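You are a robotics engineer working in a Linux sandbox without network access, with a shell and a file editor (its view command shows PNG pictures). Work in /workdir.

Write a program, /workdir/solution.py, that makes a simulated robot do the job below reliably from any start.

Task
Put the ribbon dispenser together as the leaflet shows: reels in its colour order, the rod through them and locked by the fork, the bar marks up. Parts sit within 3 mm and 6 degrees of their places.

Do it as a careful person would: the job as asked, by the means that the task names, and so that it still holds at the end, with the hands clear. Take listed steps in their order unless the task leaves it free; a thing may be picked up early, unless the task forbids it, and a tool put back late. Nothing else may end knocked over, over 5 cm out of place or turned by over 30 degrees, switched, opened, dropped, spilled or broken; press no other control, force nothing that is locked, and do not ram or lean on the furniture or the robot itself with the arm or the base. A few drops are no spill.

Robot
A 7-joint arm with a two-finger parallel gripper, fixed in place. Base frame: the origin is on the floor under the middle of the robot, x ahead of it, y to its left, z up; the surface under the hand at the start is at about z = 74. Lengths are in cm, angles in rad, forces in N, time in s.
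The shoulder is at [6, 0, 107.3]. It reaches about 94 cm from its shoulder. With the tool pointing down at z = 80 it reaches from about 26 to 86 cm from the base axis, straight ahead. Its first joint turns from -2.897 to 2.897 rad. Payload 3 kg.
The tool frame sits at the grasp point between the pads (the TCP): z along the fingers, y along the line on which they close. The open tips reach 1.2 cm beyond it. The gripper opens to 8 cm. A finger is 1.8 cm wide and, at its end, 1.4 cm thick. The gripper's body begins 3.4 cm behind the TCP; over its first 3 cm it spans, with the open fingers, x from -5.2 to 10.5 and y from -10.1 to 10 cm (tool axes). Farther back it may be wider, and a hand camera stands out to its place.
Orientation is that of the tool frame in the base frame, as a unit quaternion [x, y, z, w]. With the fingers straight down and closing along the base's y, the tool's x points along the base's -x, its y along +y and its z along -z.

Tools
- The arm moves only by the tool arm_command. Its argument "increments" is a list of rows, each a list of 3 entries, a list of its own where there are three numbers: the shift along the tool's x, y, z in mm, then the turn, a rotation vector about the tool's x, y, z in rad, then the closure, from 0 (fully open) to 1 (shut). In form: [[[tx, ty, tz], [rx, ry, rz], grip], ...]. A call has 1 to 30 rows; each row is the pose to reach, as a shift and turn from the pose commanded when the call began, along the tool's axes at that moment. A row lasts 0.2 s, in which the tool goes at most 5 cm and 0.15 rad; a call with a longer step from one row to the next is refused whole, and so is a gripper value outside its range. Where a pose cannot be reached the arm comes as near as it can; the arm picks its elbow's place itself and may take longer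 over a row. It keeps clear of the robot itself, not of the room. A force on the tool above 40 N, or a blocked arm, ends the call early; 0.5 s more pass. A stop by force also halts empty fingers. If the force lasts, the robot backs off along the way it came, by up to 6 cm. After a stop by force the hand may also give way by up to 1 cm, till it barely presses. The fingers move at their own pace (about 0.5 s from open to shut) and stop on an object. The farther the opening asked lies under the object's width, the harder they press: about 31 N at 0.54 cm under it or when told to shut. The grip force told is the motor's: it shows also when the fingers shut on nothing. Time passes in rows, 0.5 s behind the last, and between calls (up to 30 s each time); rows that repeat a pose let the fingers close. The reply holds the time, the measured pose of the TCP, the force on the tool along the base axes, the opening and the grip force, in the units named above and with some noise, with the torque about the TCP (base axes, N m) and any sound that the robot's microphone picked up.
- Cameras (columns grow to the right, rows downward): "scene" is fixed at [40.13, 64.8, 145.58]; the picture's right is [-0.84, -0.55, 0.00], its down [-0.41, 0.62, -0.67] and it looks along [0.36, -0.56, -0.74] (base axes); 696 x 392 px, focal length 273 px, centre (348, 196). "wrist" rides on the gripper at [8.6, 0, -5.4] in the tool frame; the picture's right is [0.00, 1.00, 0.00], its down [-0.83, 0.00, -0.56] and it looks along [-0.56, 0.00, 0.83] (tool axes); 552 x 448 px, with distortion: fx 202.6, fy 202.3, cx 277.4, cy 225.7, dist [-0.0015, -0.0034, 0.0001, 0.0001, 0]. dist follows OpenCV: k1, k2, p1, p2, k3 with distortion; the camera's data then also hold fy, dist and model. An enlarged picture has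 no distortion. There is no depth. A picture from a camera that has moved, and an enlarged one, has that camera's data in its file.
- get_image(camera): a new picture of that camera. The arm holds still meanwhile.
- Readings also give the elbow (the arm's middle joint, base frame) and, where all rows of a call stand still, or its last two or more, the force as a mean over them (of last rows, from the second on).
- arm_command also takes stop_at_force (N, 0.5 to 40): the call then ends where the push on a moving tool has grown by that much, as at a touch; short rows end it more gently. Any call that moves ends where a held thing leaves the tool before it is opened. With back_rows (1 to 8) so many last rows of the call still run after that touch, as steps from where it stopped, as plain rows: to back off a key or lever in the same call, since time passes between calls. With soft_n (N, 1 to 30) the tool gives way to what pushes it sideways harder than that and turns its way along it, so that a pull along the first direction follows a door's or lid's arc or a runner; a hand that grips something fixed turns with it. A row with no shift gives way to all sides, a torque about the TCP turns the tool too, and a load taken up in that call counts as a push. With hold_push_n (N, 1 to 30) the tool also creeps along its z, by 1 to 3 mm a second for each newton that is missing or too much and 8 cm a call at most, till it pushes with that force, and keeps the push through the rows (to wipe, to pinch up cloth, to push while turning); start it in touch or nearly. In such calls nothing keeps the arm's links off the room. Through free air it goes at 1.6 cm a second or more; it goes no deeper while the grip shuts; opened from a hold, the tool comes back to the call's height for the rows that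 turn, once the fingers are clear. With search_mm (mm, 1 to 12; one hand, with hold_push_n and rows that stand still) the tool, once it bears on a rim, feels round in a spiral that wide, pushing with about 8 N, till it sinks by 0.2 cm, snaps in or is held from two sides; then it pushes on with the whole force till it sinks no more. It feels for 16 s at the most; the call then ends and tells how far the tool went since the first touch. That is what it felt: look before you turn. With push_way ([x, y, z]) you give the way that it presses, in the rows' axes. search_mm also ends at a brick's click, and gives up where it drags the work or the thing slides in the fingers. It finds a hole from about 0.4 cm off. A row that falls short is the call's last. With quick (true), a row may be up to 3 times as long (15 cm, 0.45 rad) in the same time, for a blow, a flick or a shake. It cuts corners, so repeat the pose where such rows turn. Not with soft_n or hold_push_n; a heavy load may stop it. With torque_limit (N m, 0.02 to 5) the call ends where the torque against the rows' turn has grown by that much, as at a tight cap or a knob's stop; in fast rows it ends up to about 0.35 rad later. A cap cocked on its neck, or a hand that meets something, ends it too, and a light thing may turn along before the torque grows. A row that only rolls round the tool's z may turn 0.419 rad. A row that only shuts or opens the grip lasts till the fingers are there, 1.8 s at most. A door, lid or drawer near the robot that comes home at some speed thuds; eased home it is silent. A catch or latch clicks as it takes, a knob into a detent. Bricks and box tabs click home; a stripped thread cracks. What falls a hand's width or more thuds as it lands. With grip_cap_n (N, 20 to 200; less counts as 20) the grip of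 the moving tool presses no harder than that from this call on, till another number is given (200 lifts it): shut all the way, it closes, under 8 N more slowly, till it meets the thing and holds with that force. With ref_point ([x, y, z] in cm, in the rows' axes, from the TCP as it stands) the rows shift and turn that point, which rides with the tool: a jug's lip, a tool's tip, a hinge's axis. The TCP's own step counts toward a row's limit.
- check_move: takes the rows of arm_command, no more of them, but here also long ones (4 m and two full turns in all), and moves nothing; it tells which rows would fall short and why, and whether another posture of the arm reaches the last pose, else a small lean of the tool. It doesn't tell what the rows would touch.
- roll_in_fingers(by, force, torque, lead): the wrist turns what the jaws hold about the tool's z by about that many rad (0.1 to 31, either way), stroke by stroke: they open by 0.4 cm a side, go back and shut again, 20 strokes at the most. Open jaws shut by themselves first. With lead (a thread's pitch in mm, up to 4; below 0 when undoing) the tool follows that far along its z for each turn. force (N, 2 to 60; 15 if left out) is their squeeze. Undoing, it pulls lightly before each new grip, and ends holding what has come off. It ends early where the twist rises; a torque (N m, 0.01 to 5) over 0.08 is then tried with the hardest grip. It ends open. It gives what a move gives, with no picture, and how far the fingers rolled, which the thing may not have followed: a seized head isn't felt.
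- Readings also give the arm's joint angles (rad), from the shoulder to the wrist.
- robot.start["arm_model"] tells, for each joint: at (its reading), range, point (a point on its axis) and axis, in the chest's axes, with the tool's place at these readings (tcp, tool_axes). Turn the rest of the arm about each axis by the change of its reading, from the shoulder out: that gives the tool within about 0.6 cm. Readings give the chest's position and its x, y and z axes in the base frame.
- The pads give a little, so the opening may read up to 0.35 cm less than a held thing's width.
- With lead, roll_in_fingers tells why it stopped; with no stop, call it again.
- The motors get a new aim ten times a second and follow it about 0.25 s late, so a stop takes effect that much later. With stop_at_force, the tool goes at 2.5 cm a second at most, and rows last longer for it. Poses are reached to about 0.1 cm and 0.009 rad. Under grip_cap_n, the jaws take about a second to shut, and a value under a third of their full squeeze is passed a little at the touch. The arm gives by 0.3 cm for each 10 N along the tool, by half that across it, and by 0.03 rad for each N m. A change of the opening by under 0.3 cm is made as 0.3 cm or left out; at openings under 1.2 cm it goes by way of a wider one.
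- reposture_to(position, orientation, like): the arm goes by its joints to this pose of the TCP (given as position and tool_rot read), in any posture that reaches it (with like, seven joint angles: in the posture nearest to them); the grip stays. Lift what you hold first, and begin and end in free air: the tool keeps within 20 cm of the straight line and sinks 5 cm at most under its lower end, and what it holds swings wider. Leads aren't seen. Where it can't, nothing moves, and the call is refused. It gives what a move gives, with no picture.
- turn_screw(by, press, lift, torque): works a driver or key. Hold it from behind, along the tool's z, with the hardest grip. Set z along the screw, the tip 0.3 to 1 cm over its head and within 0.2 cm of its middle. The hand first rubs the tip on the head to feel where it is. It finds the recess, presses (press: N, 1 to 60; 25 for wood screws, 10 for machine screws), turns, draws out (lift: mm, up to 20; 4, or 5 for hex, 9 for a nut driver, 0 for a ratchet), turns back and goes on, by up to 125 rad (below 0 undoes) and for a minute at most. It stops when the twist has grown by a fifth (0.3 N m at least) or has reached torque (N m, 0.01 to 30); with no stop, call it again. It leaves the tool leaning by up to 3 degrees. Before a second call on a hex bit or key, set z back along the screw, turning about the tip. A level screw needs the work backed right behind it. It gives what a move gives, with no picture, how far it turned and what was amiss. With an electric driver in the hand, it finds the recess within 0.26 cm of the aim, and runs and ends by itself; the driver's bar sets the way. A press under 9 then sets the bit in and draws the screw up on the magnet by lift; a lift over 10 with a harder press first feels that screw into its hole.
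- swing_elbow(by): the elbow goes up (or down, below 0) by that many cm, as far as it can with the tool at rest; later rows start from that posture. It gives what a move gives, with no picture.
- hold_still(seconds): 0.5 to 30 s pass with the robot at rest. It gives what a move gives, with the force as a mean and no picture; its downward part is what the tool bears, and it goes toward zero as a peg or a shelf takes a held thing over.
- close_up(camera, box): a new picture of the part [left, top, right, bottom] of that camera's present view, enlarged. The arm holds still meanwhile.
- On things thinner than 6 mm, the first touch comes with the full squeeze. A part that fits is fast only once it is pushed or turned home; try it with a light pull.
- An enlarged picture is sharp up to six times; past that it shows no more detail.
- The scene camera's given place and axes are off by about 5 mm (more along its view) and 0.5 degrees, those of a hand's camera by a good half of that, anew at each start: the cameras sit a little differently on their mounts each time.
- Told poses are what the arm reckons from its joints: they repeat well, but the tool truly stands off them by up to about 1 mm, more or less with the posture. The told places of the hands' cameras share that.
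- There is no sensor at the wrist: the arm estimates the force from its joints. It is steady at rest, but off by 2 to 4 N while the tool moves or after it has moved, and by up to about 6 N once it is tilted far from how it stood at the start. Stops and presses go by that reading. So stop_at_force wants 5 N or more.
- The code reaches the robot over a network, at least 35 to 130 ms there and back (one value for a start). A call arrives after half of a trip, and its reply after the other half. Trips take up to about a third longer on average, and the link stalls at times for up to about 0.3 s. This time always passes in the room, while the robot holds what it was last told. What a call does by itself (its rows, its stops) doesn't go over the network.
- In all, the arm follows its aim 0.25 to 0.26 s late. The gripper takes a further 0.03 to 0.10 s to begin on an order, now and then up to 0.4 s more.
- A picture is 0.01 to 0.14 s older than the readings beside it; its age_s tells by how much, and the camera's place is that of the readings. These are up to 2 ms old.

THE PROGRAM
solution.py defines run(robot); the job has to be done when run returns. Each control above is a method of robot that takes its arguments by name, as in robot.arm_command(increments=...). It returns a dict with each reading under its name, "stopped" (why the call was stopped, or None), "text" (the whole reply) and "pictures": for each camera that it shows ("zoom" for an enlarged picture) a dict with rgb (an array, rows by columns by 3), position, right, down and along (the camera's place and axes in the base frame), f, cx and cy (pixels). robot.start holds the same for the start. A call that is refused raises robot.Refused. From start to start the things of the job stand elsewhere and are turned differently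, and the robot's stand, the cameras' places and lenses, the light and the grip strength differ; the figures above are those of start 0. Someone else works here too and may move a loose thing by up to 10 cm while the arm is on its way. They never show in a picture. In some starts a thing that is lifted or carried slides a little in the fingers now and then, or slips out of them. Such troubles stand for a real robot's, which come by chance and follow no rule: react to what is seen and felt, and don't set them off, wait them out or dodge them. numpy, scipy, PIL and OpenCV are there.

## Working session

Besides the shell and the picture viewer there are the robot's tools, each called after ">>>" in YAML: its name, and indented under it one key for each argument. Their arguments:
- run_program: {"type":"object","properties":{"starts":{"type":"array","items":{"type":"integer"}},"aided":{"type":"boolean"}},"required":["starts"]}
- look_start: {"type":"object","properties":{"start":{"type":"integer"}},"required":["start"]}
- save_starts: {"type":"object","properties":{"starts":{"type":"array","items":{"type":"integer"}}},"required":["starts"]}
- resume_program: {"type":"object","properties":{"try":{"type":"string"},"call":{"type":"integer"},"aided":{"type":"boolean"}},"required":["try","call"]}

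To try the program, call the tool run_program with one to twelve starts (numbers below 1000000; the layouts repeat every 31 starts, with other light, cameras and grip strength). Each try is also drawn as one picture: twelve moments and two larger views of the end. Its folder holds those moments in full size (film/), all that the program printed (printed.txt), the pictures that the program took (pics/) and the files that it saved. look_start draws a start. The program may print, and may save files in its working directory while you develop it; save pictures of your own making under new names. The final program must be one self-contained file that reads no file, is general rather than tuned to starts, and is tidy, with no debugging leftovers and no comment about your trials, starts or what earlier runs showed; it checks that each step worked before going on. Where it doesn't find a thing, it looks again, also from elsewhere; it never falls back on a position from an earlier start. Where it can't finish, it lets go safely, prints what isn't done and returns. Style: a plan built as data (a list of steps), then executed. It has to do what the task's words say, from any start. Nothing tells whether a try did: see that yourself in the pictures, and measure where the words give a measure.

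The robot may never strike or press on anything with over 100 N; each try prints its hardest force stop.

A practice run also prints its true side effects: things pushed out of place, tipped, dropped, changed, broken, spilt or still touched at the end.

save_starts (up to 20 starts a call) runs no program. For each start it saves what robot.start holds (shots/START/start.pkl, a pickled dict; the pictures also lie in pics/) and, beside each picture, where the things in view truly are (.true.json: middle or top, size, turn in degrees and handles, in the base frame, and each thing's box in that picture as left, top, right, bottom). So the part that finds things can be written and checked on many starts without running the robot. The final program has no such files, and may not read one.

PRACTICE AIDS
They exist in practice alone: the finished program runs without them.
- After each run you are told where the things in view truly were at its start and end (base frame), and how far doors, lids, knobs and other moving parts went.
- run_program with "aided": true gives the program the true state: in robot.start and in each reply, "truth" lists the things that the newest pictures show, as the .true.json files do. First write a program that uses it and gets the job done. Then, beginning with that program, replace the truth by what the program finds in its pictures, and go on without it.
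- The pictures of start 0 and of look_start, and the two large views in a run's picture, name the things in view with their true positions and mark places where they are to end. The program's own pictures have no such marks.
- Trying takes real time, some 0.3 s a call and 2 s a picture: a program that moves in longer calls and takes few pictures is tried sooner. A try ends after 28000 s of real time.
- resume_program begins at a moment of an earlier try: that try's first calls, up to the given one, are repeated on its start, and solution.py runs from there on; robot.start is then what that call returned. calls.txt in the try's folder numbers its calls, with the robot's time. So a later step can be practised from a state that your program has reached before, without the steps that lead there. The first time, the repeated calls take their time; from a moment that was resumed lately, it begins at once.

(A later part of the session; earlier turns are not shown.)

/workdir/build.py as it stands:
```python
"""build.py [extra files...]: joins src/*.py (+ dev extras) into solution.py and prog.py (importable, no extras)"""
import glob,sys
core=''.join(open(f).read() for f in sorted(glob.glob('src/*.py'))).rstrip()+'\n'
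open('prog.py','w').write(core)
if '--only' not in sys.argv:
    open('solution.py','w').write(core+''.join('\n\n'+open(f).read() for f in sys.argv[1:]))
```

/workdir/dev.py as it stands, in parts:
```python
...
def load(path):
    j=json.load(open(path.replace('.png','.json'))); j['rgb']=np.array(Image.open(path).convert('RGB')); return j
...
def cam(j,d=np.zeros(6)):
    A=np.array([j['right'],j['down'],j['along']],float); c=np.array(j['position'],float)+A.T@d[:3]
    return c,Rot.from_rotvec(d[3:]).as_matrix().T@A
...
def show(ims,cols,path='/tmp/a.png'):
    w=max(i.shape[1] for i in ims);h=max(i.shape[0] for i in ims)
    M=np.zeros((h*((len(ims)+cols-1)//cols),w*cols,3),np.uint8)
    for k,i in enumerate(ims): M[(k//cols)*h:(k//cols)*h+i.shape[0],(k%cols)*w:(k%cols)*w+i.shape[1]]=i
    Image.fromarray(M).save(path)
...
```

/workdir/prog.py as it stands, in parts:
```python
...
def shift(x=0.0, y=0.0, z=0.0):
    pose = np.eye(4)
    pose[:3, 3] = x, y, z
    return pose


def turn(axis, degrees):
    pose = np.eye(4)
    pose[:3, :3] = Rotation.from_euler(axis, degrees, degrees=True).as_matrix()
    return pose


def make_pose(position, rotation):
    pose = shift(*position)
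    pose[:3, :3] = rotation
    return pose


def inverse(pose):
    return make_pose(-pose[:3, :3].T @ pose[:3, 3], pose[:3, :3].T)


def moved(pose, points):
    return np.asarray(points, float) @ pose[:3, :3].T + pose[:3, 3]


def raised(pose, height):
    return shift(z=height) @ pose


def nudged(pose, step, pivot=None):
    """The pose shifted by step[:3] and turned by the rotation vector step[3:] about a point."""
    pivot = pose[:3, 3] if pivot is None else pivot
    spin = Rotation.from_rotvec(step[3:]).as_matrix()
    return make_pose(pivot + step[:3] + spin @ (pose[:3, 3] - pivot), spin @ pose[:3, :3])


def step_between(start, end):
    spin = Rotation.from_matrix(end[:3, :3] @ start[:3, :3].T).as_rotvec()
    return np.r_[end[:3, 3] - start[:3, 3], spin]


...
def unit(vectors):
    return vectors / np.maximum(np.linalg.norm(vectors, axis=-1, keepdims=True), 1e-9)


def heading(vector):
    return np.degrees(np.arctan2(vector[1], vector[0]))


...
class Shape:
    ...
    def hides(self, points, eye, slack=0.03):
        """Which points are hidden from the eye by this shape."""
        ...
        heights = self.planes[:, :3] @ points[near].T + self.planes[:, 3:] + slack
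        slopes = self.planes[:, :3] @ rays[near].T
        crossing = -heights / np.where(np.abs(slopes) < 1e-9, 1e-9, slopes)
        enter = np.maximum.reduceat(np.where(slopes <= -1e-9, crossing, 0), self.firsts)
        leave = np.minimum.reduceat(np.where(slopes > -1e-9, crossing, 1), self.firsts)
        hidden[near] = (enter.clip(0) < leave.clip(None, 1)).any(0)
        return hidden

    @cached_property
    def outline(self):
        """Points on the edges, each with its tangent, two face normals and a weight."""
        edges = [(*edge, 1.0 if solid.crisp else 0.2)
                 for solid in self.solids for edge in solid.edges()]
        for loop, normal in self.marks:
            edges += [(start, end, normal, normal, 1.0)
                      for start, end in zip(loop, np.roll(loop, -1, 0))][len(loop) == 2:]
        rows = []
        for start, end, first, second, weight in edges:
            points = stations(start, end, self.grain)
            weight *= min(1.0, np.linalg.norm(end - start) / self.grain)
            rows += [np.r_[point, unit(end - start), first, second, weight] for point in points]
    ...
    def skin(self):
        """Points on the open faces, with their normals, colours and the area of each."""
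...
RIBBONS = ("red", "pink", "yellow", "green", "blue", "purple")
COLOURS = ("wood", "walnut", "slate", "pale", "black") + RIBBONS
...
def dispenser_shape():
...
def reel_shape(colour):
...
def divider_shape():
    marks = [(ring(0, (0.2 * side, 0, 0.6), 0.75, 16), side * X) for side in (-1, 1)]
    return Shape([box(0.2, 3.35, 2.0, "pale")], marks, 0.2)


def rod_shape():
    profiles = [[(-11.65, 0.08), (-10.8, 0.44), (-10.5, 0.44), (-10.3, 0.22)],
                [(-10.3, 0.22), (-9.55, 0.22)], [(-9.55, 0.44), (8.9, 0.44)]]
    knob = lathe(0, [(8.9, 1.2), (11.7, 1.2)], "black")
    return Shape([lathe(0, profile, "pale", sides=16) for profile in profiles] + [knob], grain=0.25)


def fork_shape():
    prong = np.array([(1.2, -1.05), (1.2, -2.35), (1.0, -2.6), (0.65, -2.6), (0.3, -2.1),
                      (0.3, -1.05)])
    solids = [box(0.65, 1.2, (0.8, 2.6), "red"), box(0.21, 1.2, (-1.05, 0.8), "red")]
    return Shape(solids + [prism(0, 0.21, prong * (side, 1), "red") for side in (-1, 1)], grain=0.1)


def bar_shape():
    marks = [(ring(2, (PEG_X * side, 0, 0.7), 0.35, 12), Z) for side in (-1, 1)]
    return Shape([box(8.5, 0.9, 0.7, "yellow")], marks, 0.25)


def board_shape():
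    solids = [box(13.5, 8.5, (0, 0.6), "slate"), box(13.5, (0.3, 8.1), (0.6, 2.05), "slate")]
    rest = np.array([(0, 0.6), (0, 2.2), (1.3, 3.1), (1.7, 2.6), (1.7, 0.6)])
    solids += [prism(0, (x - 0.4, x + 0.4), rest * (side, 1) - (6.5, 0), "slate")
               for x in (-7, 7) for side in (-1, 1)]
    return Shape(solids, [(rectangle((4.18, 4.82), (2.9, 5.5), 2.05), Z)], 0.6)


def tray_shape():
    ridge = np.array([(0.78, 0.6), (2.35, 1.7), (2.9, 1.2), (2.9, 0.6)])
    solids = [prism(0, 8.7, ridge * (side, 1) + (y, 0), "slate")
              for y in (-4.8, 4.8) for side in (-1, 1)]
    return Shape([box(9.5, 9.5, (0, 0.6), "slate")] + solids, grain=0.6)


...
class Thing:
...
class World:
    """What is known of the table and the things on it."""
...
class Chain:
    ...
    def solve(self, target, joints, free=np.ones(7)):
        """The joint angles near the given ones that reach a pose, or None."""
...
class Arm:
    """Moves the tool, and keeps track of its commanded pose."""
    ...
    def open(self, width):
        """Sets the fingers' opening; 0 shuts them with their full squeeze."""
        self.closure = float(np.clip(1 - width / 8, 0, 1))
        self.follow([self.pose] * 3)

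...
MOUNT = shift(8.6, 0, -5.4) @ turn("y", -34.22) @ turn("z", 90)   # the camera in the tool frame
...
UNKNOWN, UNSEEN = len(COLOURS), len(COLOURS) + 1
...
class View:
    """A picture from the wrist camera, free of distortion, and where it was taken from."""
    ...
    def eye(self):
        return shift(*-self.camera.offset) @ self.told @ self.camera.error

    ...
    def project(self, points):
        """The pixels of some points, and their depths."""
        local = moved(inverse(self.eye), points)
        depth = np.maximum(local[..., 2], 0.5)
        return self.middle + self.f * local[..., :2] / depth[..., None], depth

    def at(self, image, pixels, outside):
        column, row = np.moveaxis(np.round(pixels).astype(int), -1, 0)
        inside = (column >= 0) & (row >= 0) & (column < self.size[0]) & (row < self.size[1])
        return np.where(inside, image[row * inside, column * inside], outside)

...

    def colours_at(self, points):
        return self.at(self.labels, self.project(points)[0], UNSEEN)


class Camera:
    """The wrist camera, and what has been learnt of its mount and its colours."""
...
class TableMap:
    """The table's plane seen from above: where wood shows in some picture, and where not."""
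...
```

```bash
cd /workdir
cat > src/25_kinds.py <<'E'
# ------------------------------------------------------------------------------------ kinds

@dataclass
class Kind:
    """What is known beforehand of one kind of thing."""
    shape: Shape
    tell: str                     # the colour that gives it away
    rests: tuple = (np.eye(4),)   # the ways it can lie on a flat top
    twins: tuple = ()             # turns after which it looks much the same
    anchor: np.ndarray = None     # where that colour is, if not all over
    level: bool = False           # it always stands flat on the table
    symmetries: tuple = (np.eye(4),)
    pinches: tuple = ()

    def __post_init__(self):
        self.anchor = self.shape.centre if self.anchor is None else self.anchor
        self.rests = [raised(rest, -moved(rest, self.shape.corners)[:, 2].min())
                      for rest in self.rests]


def about(point, rotation):
    return shift(*point) @ rotation @ shift(*-np.array(point))


SAME = np.eye(4)
DISPENSER = Kind(dispenser_shape(), "walnut", twins=(about((-0.7, -1.1, 0), turn("z", 180)),),
                 level=True)
BOARD = Kind(board_shape(), "slate", twins=(turn("z", 180),), level=True)
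TRAY = Kind(tray_shape(), "slate", twins=(turn("z", 90),), level=True)
DIVIDER = Kind(divider_shape(), "pale", rests=(SAME, turn("y", 90)), twins=(turn("y", 180),))
REELS = {colour: Kind(reel_shape(colour), colour, rests=(SAME, turn("y", 90))) for colour in RIBBONS}
ROD = Kind(rod_shape(), "black", rests=(SAME,), anchor=10.3 * X)
FORK = Kind(fork_shape(), "red", rests=(SAME, turn("y", 180), turn("y", 90), turn("x", 90)),
            twins=(turn("x", 180),))
BAR = Kind(bar_shape(), "yellow", rests=(SAME, turn("x", 90)), twins=(turn("x", 180),))


E
cat > src/60_fit.py <<'E'
# ---------------------------------------------------------------------------------- fitting

def agreement_table():
    """How much each colour seen (column) speaks for each colour expected (row)."""
    table = np.full((len(COLOURS) + 1, len(COLOURS) + 2), -0.5, np.float32)
    table[:, COLOURS.index("wood")], table[:, UNKNOWN], table[:, UNSEEN] = -1.0, -0.1, 0.0
    table[COLOURS.index("slate"), 1:] = 0.0
    np.fill_diagonal(table, 1.0)
    table[-1] = 0.0
    for expected, seen, worth in LIKENESSES:
        table[COLOURS.index(expected), COLOURS.index(seen)] = worth
    return table


LIKENESSES = (("walnut", "black", 0.3), ("slate", "black", 0.3), ("slate", "pale", 0.2))
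AGREEMENT = agreement_table()
LEVEL = np.array([3, 3, 0.02, 0.001, 0.001, 0.3])   # how far a pose may be off: cm, then rad
LOOSE = np.array([1, 1, 1, 0.3, 0.3, 0.3])


def eye_of(view, pose):
    return moved(inverse(pose), view.eye[:3, 3])


def in_sight(points, view, things):
    """Which points are in the picture and hidden by none of the things."""
    sight = view.at(view.open_pixels, view.project(points)[0], False)
    for thing in things:
        if sight.any():
            local = moved(inverse(thing.pose), points[sight])
            sight[sight] = ~thing.shape.hides(local, eye_of(view, thing.pose))
    return sight


def colour_match(thing, views, others):
    """The share of the thing's visible faces that have its colours, and their area."""
    points, normals, colours, area = thing.shape.skin
    good = total = 0.0
    for view in views:
        facing = np.sum(unit(eye_of(view, thing.pose) - points) * normals, 1).clip(0) * area
        placed = moved(thing.pose, points)
        facing *= in_sight(placed, view, [thing, *others]) & (colours >= 0)
        seen = view.colours_at(placed)
        good += facing @ (AGREEMENT[colours, seen] > 0)
        total += facing @ (AGREEMENT[colours, seen] != 0)
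    return good / max(total, 1e-6), total


class Search:
    """Finds poses at which a kind of thing would give the colours that some pictures show."""

    def __init__(self, kind, views, known):
        self.kind, self.views = kind, views
        self.random = np.random.default_rng(0)
        points, normals, colours, area = kind.shape.skin
        self.points, self.normals, self.area = points[::2], normals[::2], 2 * area
        self.colours, self.layers = np.unique(colours[::2], return_inverse=True)
        self.labels = [self._unexplained(view, known) for view in views]

    @staticmethod
    def _unexplained(view, known):
        """The picture's colours, without those that the known things account for."""
        labels = view.labels.copy()
        for thing in known:
            cover = np.zeros(labels.shape, np.uint8)
            for solid in thing.shape.solids:
                pixels, depths = view.project(moved(thing.pose, solid.corners))
                if depths.min() > 1:
                    cv2.fillConvexPoly(cover, cv2.convexHull(np.int32(np.round(pixels))), 1)
            own = np.isin(labels, thing.shape.skin[2]) if thing.kind else True
            labels[(cv2.dilate(cover, np.ones((3, 3), np.uint8)) > 0) & own] = UNSEEN
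        return labels

    def _maps(self, blur, place):
        maps = []
        for view, labels in zip(self.views, self.labels):
            width = blur * view.f / np.linalg.norm(view.eye[:3, 3] - place)
            maps.append(np.array([cv2.GaussianBlur(AGREEMENT[colour][labels], (0, 0), width)
                                  for colour in self.colours]))
        return maps

    def _scores(self, rotations, positions, maps):
        scores = np.zeros(len(positions))
        points = np.float32(self.points @ rotations.transpose(0, 2, 1) + positions[:, None])
        for view, layers in zip(self.views, maps):
            toward = np.einsum("nij,ni->nj", rotations, unit(view.eye[:3, 3] - positions))
            facing = (toward @ self.normals.T).clip(0)
            column, row = np.moveaxis(np.int32(view.project(points)[0] + 0.5), -1, 0)
            inside = (column >= 0) & (row >= 0) & (column < view.size[0]) & (row < view.size[1])
            scores += np.sum(facing * inside * layers[self.layers, row * inside, column * inside], 1)
        return scores * self.area

    def spots(self, grid, allowed, count=3):
        """The likeliest places on a grid with cells of 1 cm, by the telling colour."""
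        shows = sum(view.at(labels, view.project(grid)[0], UNSEEN) == COLOURS.index(self.kind.tell)
                    for view, labels in zip(self.views, self.labels))
        size = 4.0 if self.kind.level else 1.2
        heat = ndimage.gaussian_filter(shows * allowed * 1.0, size)
        peaks = (heat == ndimage.maximum_filter(heat, int(2 * size + 3))) & (heat > 0.03)
        return grid[peaks][np.argsort(-heat[peaks])[:count]]

    def around(self, spot, table_top):
        """The best score near a spot and its pose: many guesses, the best of which are bred."""
        kind, random, count = self.kind, self.random, 1500
        rests = np.array(kind.rests)[random.integers(len(kind.rests), size=count)]
        yaws = Rotation.from_euler("z", random.uniform(0, 2 * np.pi, (count, 1))).as_matrix()
        rotations = yaws @ rests[:, :3, :3]
        anchors = spot + random.normal(size=(count, 3)) * (2.0 if kind.level else 0.8)
        anchors[:, 2] = table_top + rests[:, 2, 3] + rotations[:, 2] @ kind.anchor
        tilting = 0.0 if kind.level else 1.0
        anchors[:, 2] += tilting * random.choice((0, 0, 0.6, 0.6, 1.4, 2), count)
        spread = np.r_[1, 1, tilting, np.array([tilting, tilting, 1]) / kind.shape.radius]
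        coarse, fine = self._maps(0.5, spot), self._maps(0.12, spot)
        for maps, kept, size in [(coarse, 40, 0.7), (coarse, 30, 0.5), (coarse, 20, 0.4),
                                 (fine, 12, 0.3), (fine, 8, 0.2), (fine, 4, 0.12), (fine, 2, 0.07),
                                 (fine, 1, 0.0)]:
            scores = self._scores(rotations, anchors - rotations @ kind.anchor, maps)
            if len(scores) == count:
                best = np.argsort(-scores)[:kept]
            else:
                broods = scores.reshape(-1, 25)
                best = (broods.argmax(1) + 25 * np.arange(len(broods)))[np.argsort(-broods.max(1))]
            parents = np.repeat(best[:kept], 25)
            steps = random.normal(size=(len(parents), 6)) * spread * size
            steps[::25] = 0
            rotations = Rotation.from_rotvec(steps[:, 3:]).as_matrix() @ rotations[parents]
            anchors = anchors[parents] + steps[:, :3]
        return scores.max(), make_pose(anchors[0] - rotations[0] @ kind.anchor, rotations[0])


@dataclass
class Edges:
    """Points of a model's edges, each with the edges in the picture that lie across from it."""
    points: np.ndarray      # in the base frame
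    ways: np.ndarray        # the direction in which a shift of the point shows
    offsets: np.ndarray     # how far that way the picture's edges lie, in cm
    strengths: np.ndarray
    blur: np.ndarray        # how exactly they can be told, in cm
    weights: np.ndarray

    @classmethod
    def seen(cls, thing, view, others, reach):
        points, tangents, first, second, weights = thing.shape.outline
        rays = unit(eye_of(view, thing.pose) - points)
        one, two, bend = (np.sum(a * b, 1) for a, b in ((first, rays), (second, rays), (first, second)))
        keep = np.where((bend > 0.85) & (bend < 0.9999), one * two < 0, np.maximum(one, two) > 0.12)
        points, tangents = moved(thing.pose, points), tangents @ thing.pose[:3, :3].T
        keep[keep] = in_sight(points[keep], view, [thing, *others])
        points, tangents, weights = points[keep], tangents[keep], weights[keep]
        pixels, depths = view.project(points)
        along = unit(view.project(points + 0.01 * tangents)[0] - pixels)
        across = along[:, ::-1] * (-1, 1)
        slant = -np.sum(across * (pixels - view.middle), 1, keepdims=True) / view.f
        ways = np.c_[across, slant] @ view.eye[:3, :3].T
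        scale = view.f / depths * np.linalg.norm(ways, axis=1)
        weights = weights * np.linalg.norm(np.cross(tangents, unit(points - view.eye[:3, 3])), axis=1)
        places, strengths = cls._crossings(view, pixels, along, across, reach * scale + 2)
        return cls(points, unit(ways), places / scale[:, None], strengths,
                   np.hypot(0.7 / scale, 0.015), weights * thing.shape.grain)

    @staticmethod
    def _crossings(view, pixels, along, across, reach):
        """The five strongest steps in colour along a short line through each pixel."""
        if len(pixels) == 0:
            return np.zeros((0, 5)), np.zeros((0, 5))
        widest = min(int(reach.max()) + 5, 70)
        places = np.arange(-widest, widest + 1.0)
        lines = pixels[:, None] + places[:, None] * across[:, None]
        profile = sum(cv2.remap(view.tones, np.float32(lines + side * along[:, None]), None,
                                cv2.INTER_LINEAR, borderMode=cv2.BORDER_REPLICATE)
                      for side in (-3, -1.5, 0, 1.5, 3)) / 5
        slope = np.linalg.norm(profile[:, 2:] - profile[:, :-2], axis=2)
        left, middle, right = slope[:, :-2], slope[:, 1:-1], slope[:, 2:]
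        places = places[2:-2] + 0.5 * (left - right) / np.minimum(left - 2 * middle + right, -1e-6)
        peaks = (middle > left) & (middle >= right) & (np.abs(places) < reach[:, None])
        peaks &= view.at(view.open_pixels, lines[:, 2:-2], False)
        strengths = peaks * middle ** 2 / (middle ** 2 + 0.035 ** 2)
        best = np.argsort(-strengths, axis=1)[:, :5]
        return np.take_along_axis(places * peaks, best, 1), np.take_along_axis(strengths, best, 1)

    @classmethod
    def joined(cls, parts):
        return cls(*(np.concatenate(column) for column in zip(*(vars(p).values() for p in parts))))

    def slopes(self, pivot):
        """How the points' offsets change with a shift of the thing, and a turn about a pivot."""
        return np.c_[self.ways, np.cross(self.points - pivot, self.ways)]

    def settle(self, slopes, steps, prior, expected, widths):
        """Improves some trial steps side by side; gives the best and its share of edges met."""
        for width in widths:
            blur = np.hypot(self.blur, width)
            misses = self.offsets - (steps @ slopes.T)[..., None]
            pulls = self.strengths * np.exp(-0.5 * (misses / blur[:, None]) ** 2)
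            met = pulls.sum(2)
            aims = np.sum(pulls * self.offsets, 2) / np.maximum(met, 1e-9)
            trust = met / (met + 0.15) * self.weights / blur ** 2
            normal = (trust[..., None] * slopes).transpose(0, 2, 1) @ slopes + prior
            steps = np.linalg.solve(normal, ((trust * aims) @ slopes + prior @ expected)[..., None])
            steps = steps[..., 0]
        worth = pulls.max(2) @ self.weights
        strain = np.sum((steps - expected) @ prior * (steps - expected), 1)
        best = np.argmax(worth - 0.5 * strain)
        return steps[best], worth[best] / max(self.weights.sum(), 1e-6)


def align(thing, views, others, spread, reach=0.5, axes=np.eye(3)):
    """Moves a thing's model onto its edges in the pictures; gives the share of edges met.

    Its pose is taken to be off by about spread, a shift and a turn along these axes."""
    frame = np.kron(np.eye(2), axes)
    prior = frame @ np.diag(1 / np.square(spread)) @ frame.T
    start, share = thing.pose @ shift(*thing.shape.centre), 0.0
    scatter = np.minimum(spread, np.repeat([reach / 2, reach / 2 / thing.shape.radius], 3))
    trials = np.random.default_rng(0).normal(size=(40, 6)) * scatter @ frame.T
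    for steps, far, widths in [(np.r_[np.zeros((1, 6)), trials], reach, (0.3, 0.2, 0.12, 0.08, 0.05, 0)),
                               (np.zeros((1, 6)), reach / 2, (0.06, 0.03, 0, 0)),
                               (np.zeros((1, 6)), reach / 3, (0, 0, 0))]:
        edges = Edges.joined([Edges.seen(thing, view, others, far) for view in views])
        expected = step_between(thing.pose @ shift(*thing.shape.centre), start)
        step, share = edges.settle(edges.slopes(thing.centre), steps, prior, expected,
                                   np.multiply(widths, reach))
        thing.pose = nudged(thing.pose, step, thing.centre)
    return share


def calibrate(camera, thing, views):
    """Finds how the camera sits on its mount, from pictures of a level thing from all sides."""
    spread = np.r_[3, 3, 0.3, 0.001, 0.001, 0.3, 0.4, 0.4, 0.4, 0.01, 0.01, 0.01]
    for reach, used in [(1.0, views[::2]), (0.6, views[::2]), (0.3, views), (0.15, views), (0.1, views)]:
        parts = [Edges.seen(thing, view, [], reach) for view in used]
        edges = Edges.joined(parts)
        own = [-part.slopes(view.eye[:3, 3]) @ np.kron(np.eye(2), view.eye[:3, :3])
               for part, view in zip(parts, used)]
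        steps = np.random.default_rng(0).normal(size=(30, 12)) * spread.clip(0, 0.4) * reach / 2
        steps[:, 5] /= thing.shape.radius
        expected = np.r_[np.zeros(6), -step_between(SAME, camera.error)]
        step, share = edges.settle(np.c_[edges.slopes(thing.centre), np.vstack(own)], steps,
                                   np.diag(spread ** -2.0), expected,
                                   reach * np.array([0.3, 0.2, 0.15, 0.1, 0.05, 0, 0]))
        thing.pose = nudged(thing.pose, step[:6], thing.centre)
        camera.error = camera.error @ nudged(SAME, step[6:])
    return share


E
python3 - <<'E'
s=open('/workdir/src/50_view.py').read()
s=s.replace('''    def colours_at(self, points):''','''    @cached_property
    def tones(self):
        return cv2.GaussianBlur(np.sqrt(np.float32(self.rgb) / 255), (0, 0), 0.7)

    def colours_at(self, points):''')
open('/workdir/src/50_view.py','w').write(s)
E
cat > dv.py <<'E'
"""offline helpers on collected data"""
import sys,pickle,glob,time,cv2,numpy as np
sys.path.insert(0,'/workdir')
import prog as P
from prog import *
from dev import show
np.set_printoptions(precision=3,suppress=True,linewidth=200)
STARTS=[0,1,3,4,6,7,10,11,12,13,14,19]
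PAL=np.array([(200,158,102),(90,40,20),(90,120,140),(255,255,255),(0,0,0),(255,0,0),(255,130,190),(255,255,0),(0,200,0),(0,60,255),(150,0,220),(128,128,128),(0,90,90)],np.uint8)
class Data:
    def __init__(s,n):
        d=pickle.load(open(glob.glob(f'/workdir/runs/01[01]_start{n}/data.pkl')[0],'rb')); s.start=d['start']; s.truth=d['truth']; s.log=d['log']
        s.world=World(); s.arm=Arm(s,s.world); s.cam=Camera(s,s.arm); s.views=[]
        for tag,pic,op,pose,meas,q in s.log:
            v=View(pic,s.cam,op); v.tag=tag; v.cmd=pose; v.meas=meas; s.views.append(v)
    def tagged(s,*t): return [v for v in s.views if any(v.tag==x or (x.endswith('*') and v.tag.startswith(x[:-1])) for x in t)]
    def true(s,n): return [t for t in s.truth if n in t['name']]
def overlay(view,things,scale=1,crop=None,others=()):
    im=cv2.resize(view.rgb,None,fx=scale,fy=scale,interpolation=cv2.INTER_CUBIC); pts=[]
    for t in things:
        e=Edges.seen(t,view,[o for o in list(things)+list(others) if o is not t],.1); uv=(view.project(e.points)[0]+.5)*scale-.5; pts.append(uv)
        for u in uv: cv2.circle(im,(int(round(u[0]*16)),int(round(u[1]*16))),12,(0,255,255),-1,cv2.LINE_AA,4)
    if crop:
        c=(view.project(things[0].centre)[0]*scale).astype(int); x=int(np.clip(c[0]-crop//2,0,max(0,im.shape[1]-crop))); y=int(np.clip(c[1]-crop//2,0,max(0,im.shape[0]-crop))); im=im[y:y+crop,x:x+crop]
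    return im
def grid(z):
    a=np.arange(-110,130,1.); return np.dstack([*np.meshgrid(a,a),np.full((len(a),)*2,z)])
E
cat > /tmp/q.py <<'E'
from dv import *
ims=[]; cal={}
for n in STARTS:
    d=Data(n); t=time.time(); over=[d.cam.first]+d.tagged('over'); m=TableMap(over,74.)
    S=Search(DISPENSER,over,[]); sp=S.spots(grid(76.),m.top[::2,::2]&(np.linalg.norm(grid(0),axis=2)<90),2)
    r=[S.around(s,74.) for s in sp]; sc,pose=max(r,key=lambda x:x[0]); t1=time.time()-t
    D=Thing('d',DISPENSER.shape,pose,kind=DISPENSER); tr=d.true('ribbon disp')[0]
    c0=D.centre; y0=heading(pose[:3,0]); res=[]
    V=d.tagged('disp*')
    for tw in (SAME,)+DISPENSER.twins:
        D.pose=pose@tw; res.append((align(D,V[::2],[],LEVEL,1.0),D.pose))
    D.pose=max(res,key=lambda x:x[0])[1]
    off=np.array([v.told[:3,3]-(v.meas@MOUNT)[:3,3] for v in d.views]); d.cam.offset=off.mean(0)
    sh=calibrate(d.cam,D,V); cal[n]=(d.cam.offset,d.cam.error,D.pose)
    print(n,[round(x[0]) for x in r],(c0-tr['centre'])[:2].round(1),round((y0-tr['yaw']+180)%360-180),np.round([x[0] for x in res],2),'->',(D.centre-tr['centre']).round(2),round((heading(D.pose[:3,0])-tr['yaw']+180)%360-180,1),'%.2f'%sh,step_between(SAME,d.cam.error),'off',off.mean(0).round(2),off.std(0).round(2),'%.1f %.1f'%(t1,time.time()-t))
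    if n in(0,7): ims+=[overlay(v,[D],1.3) for v in V[1::2]][:3]
pickle.dump(cal,open('/workdir/cal.pkl','wb')); show(ims,3)
E
python3 build.py --only; PYTHONPATH=. python3 /tmp/q.py
```

```text
Traceback (most recent call last):
  File "/tmp/q.py", line 1, in <module>
    from dv import *
  File "/workdir/dv.py", line 2, in <module>
    import sys,pickle,glob,time,cv2,numpy as np
ModuleNotFoundError: No module named 'cv2'
```

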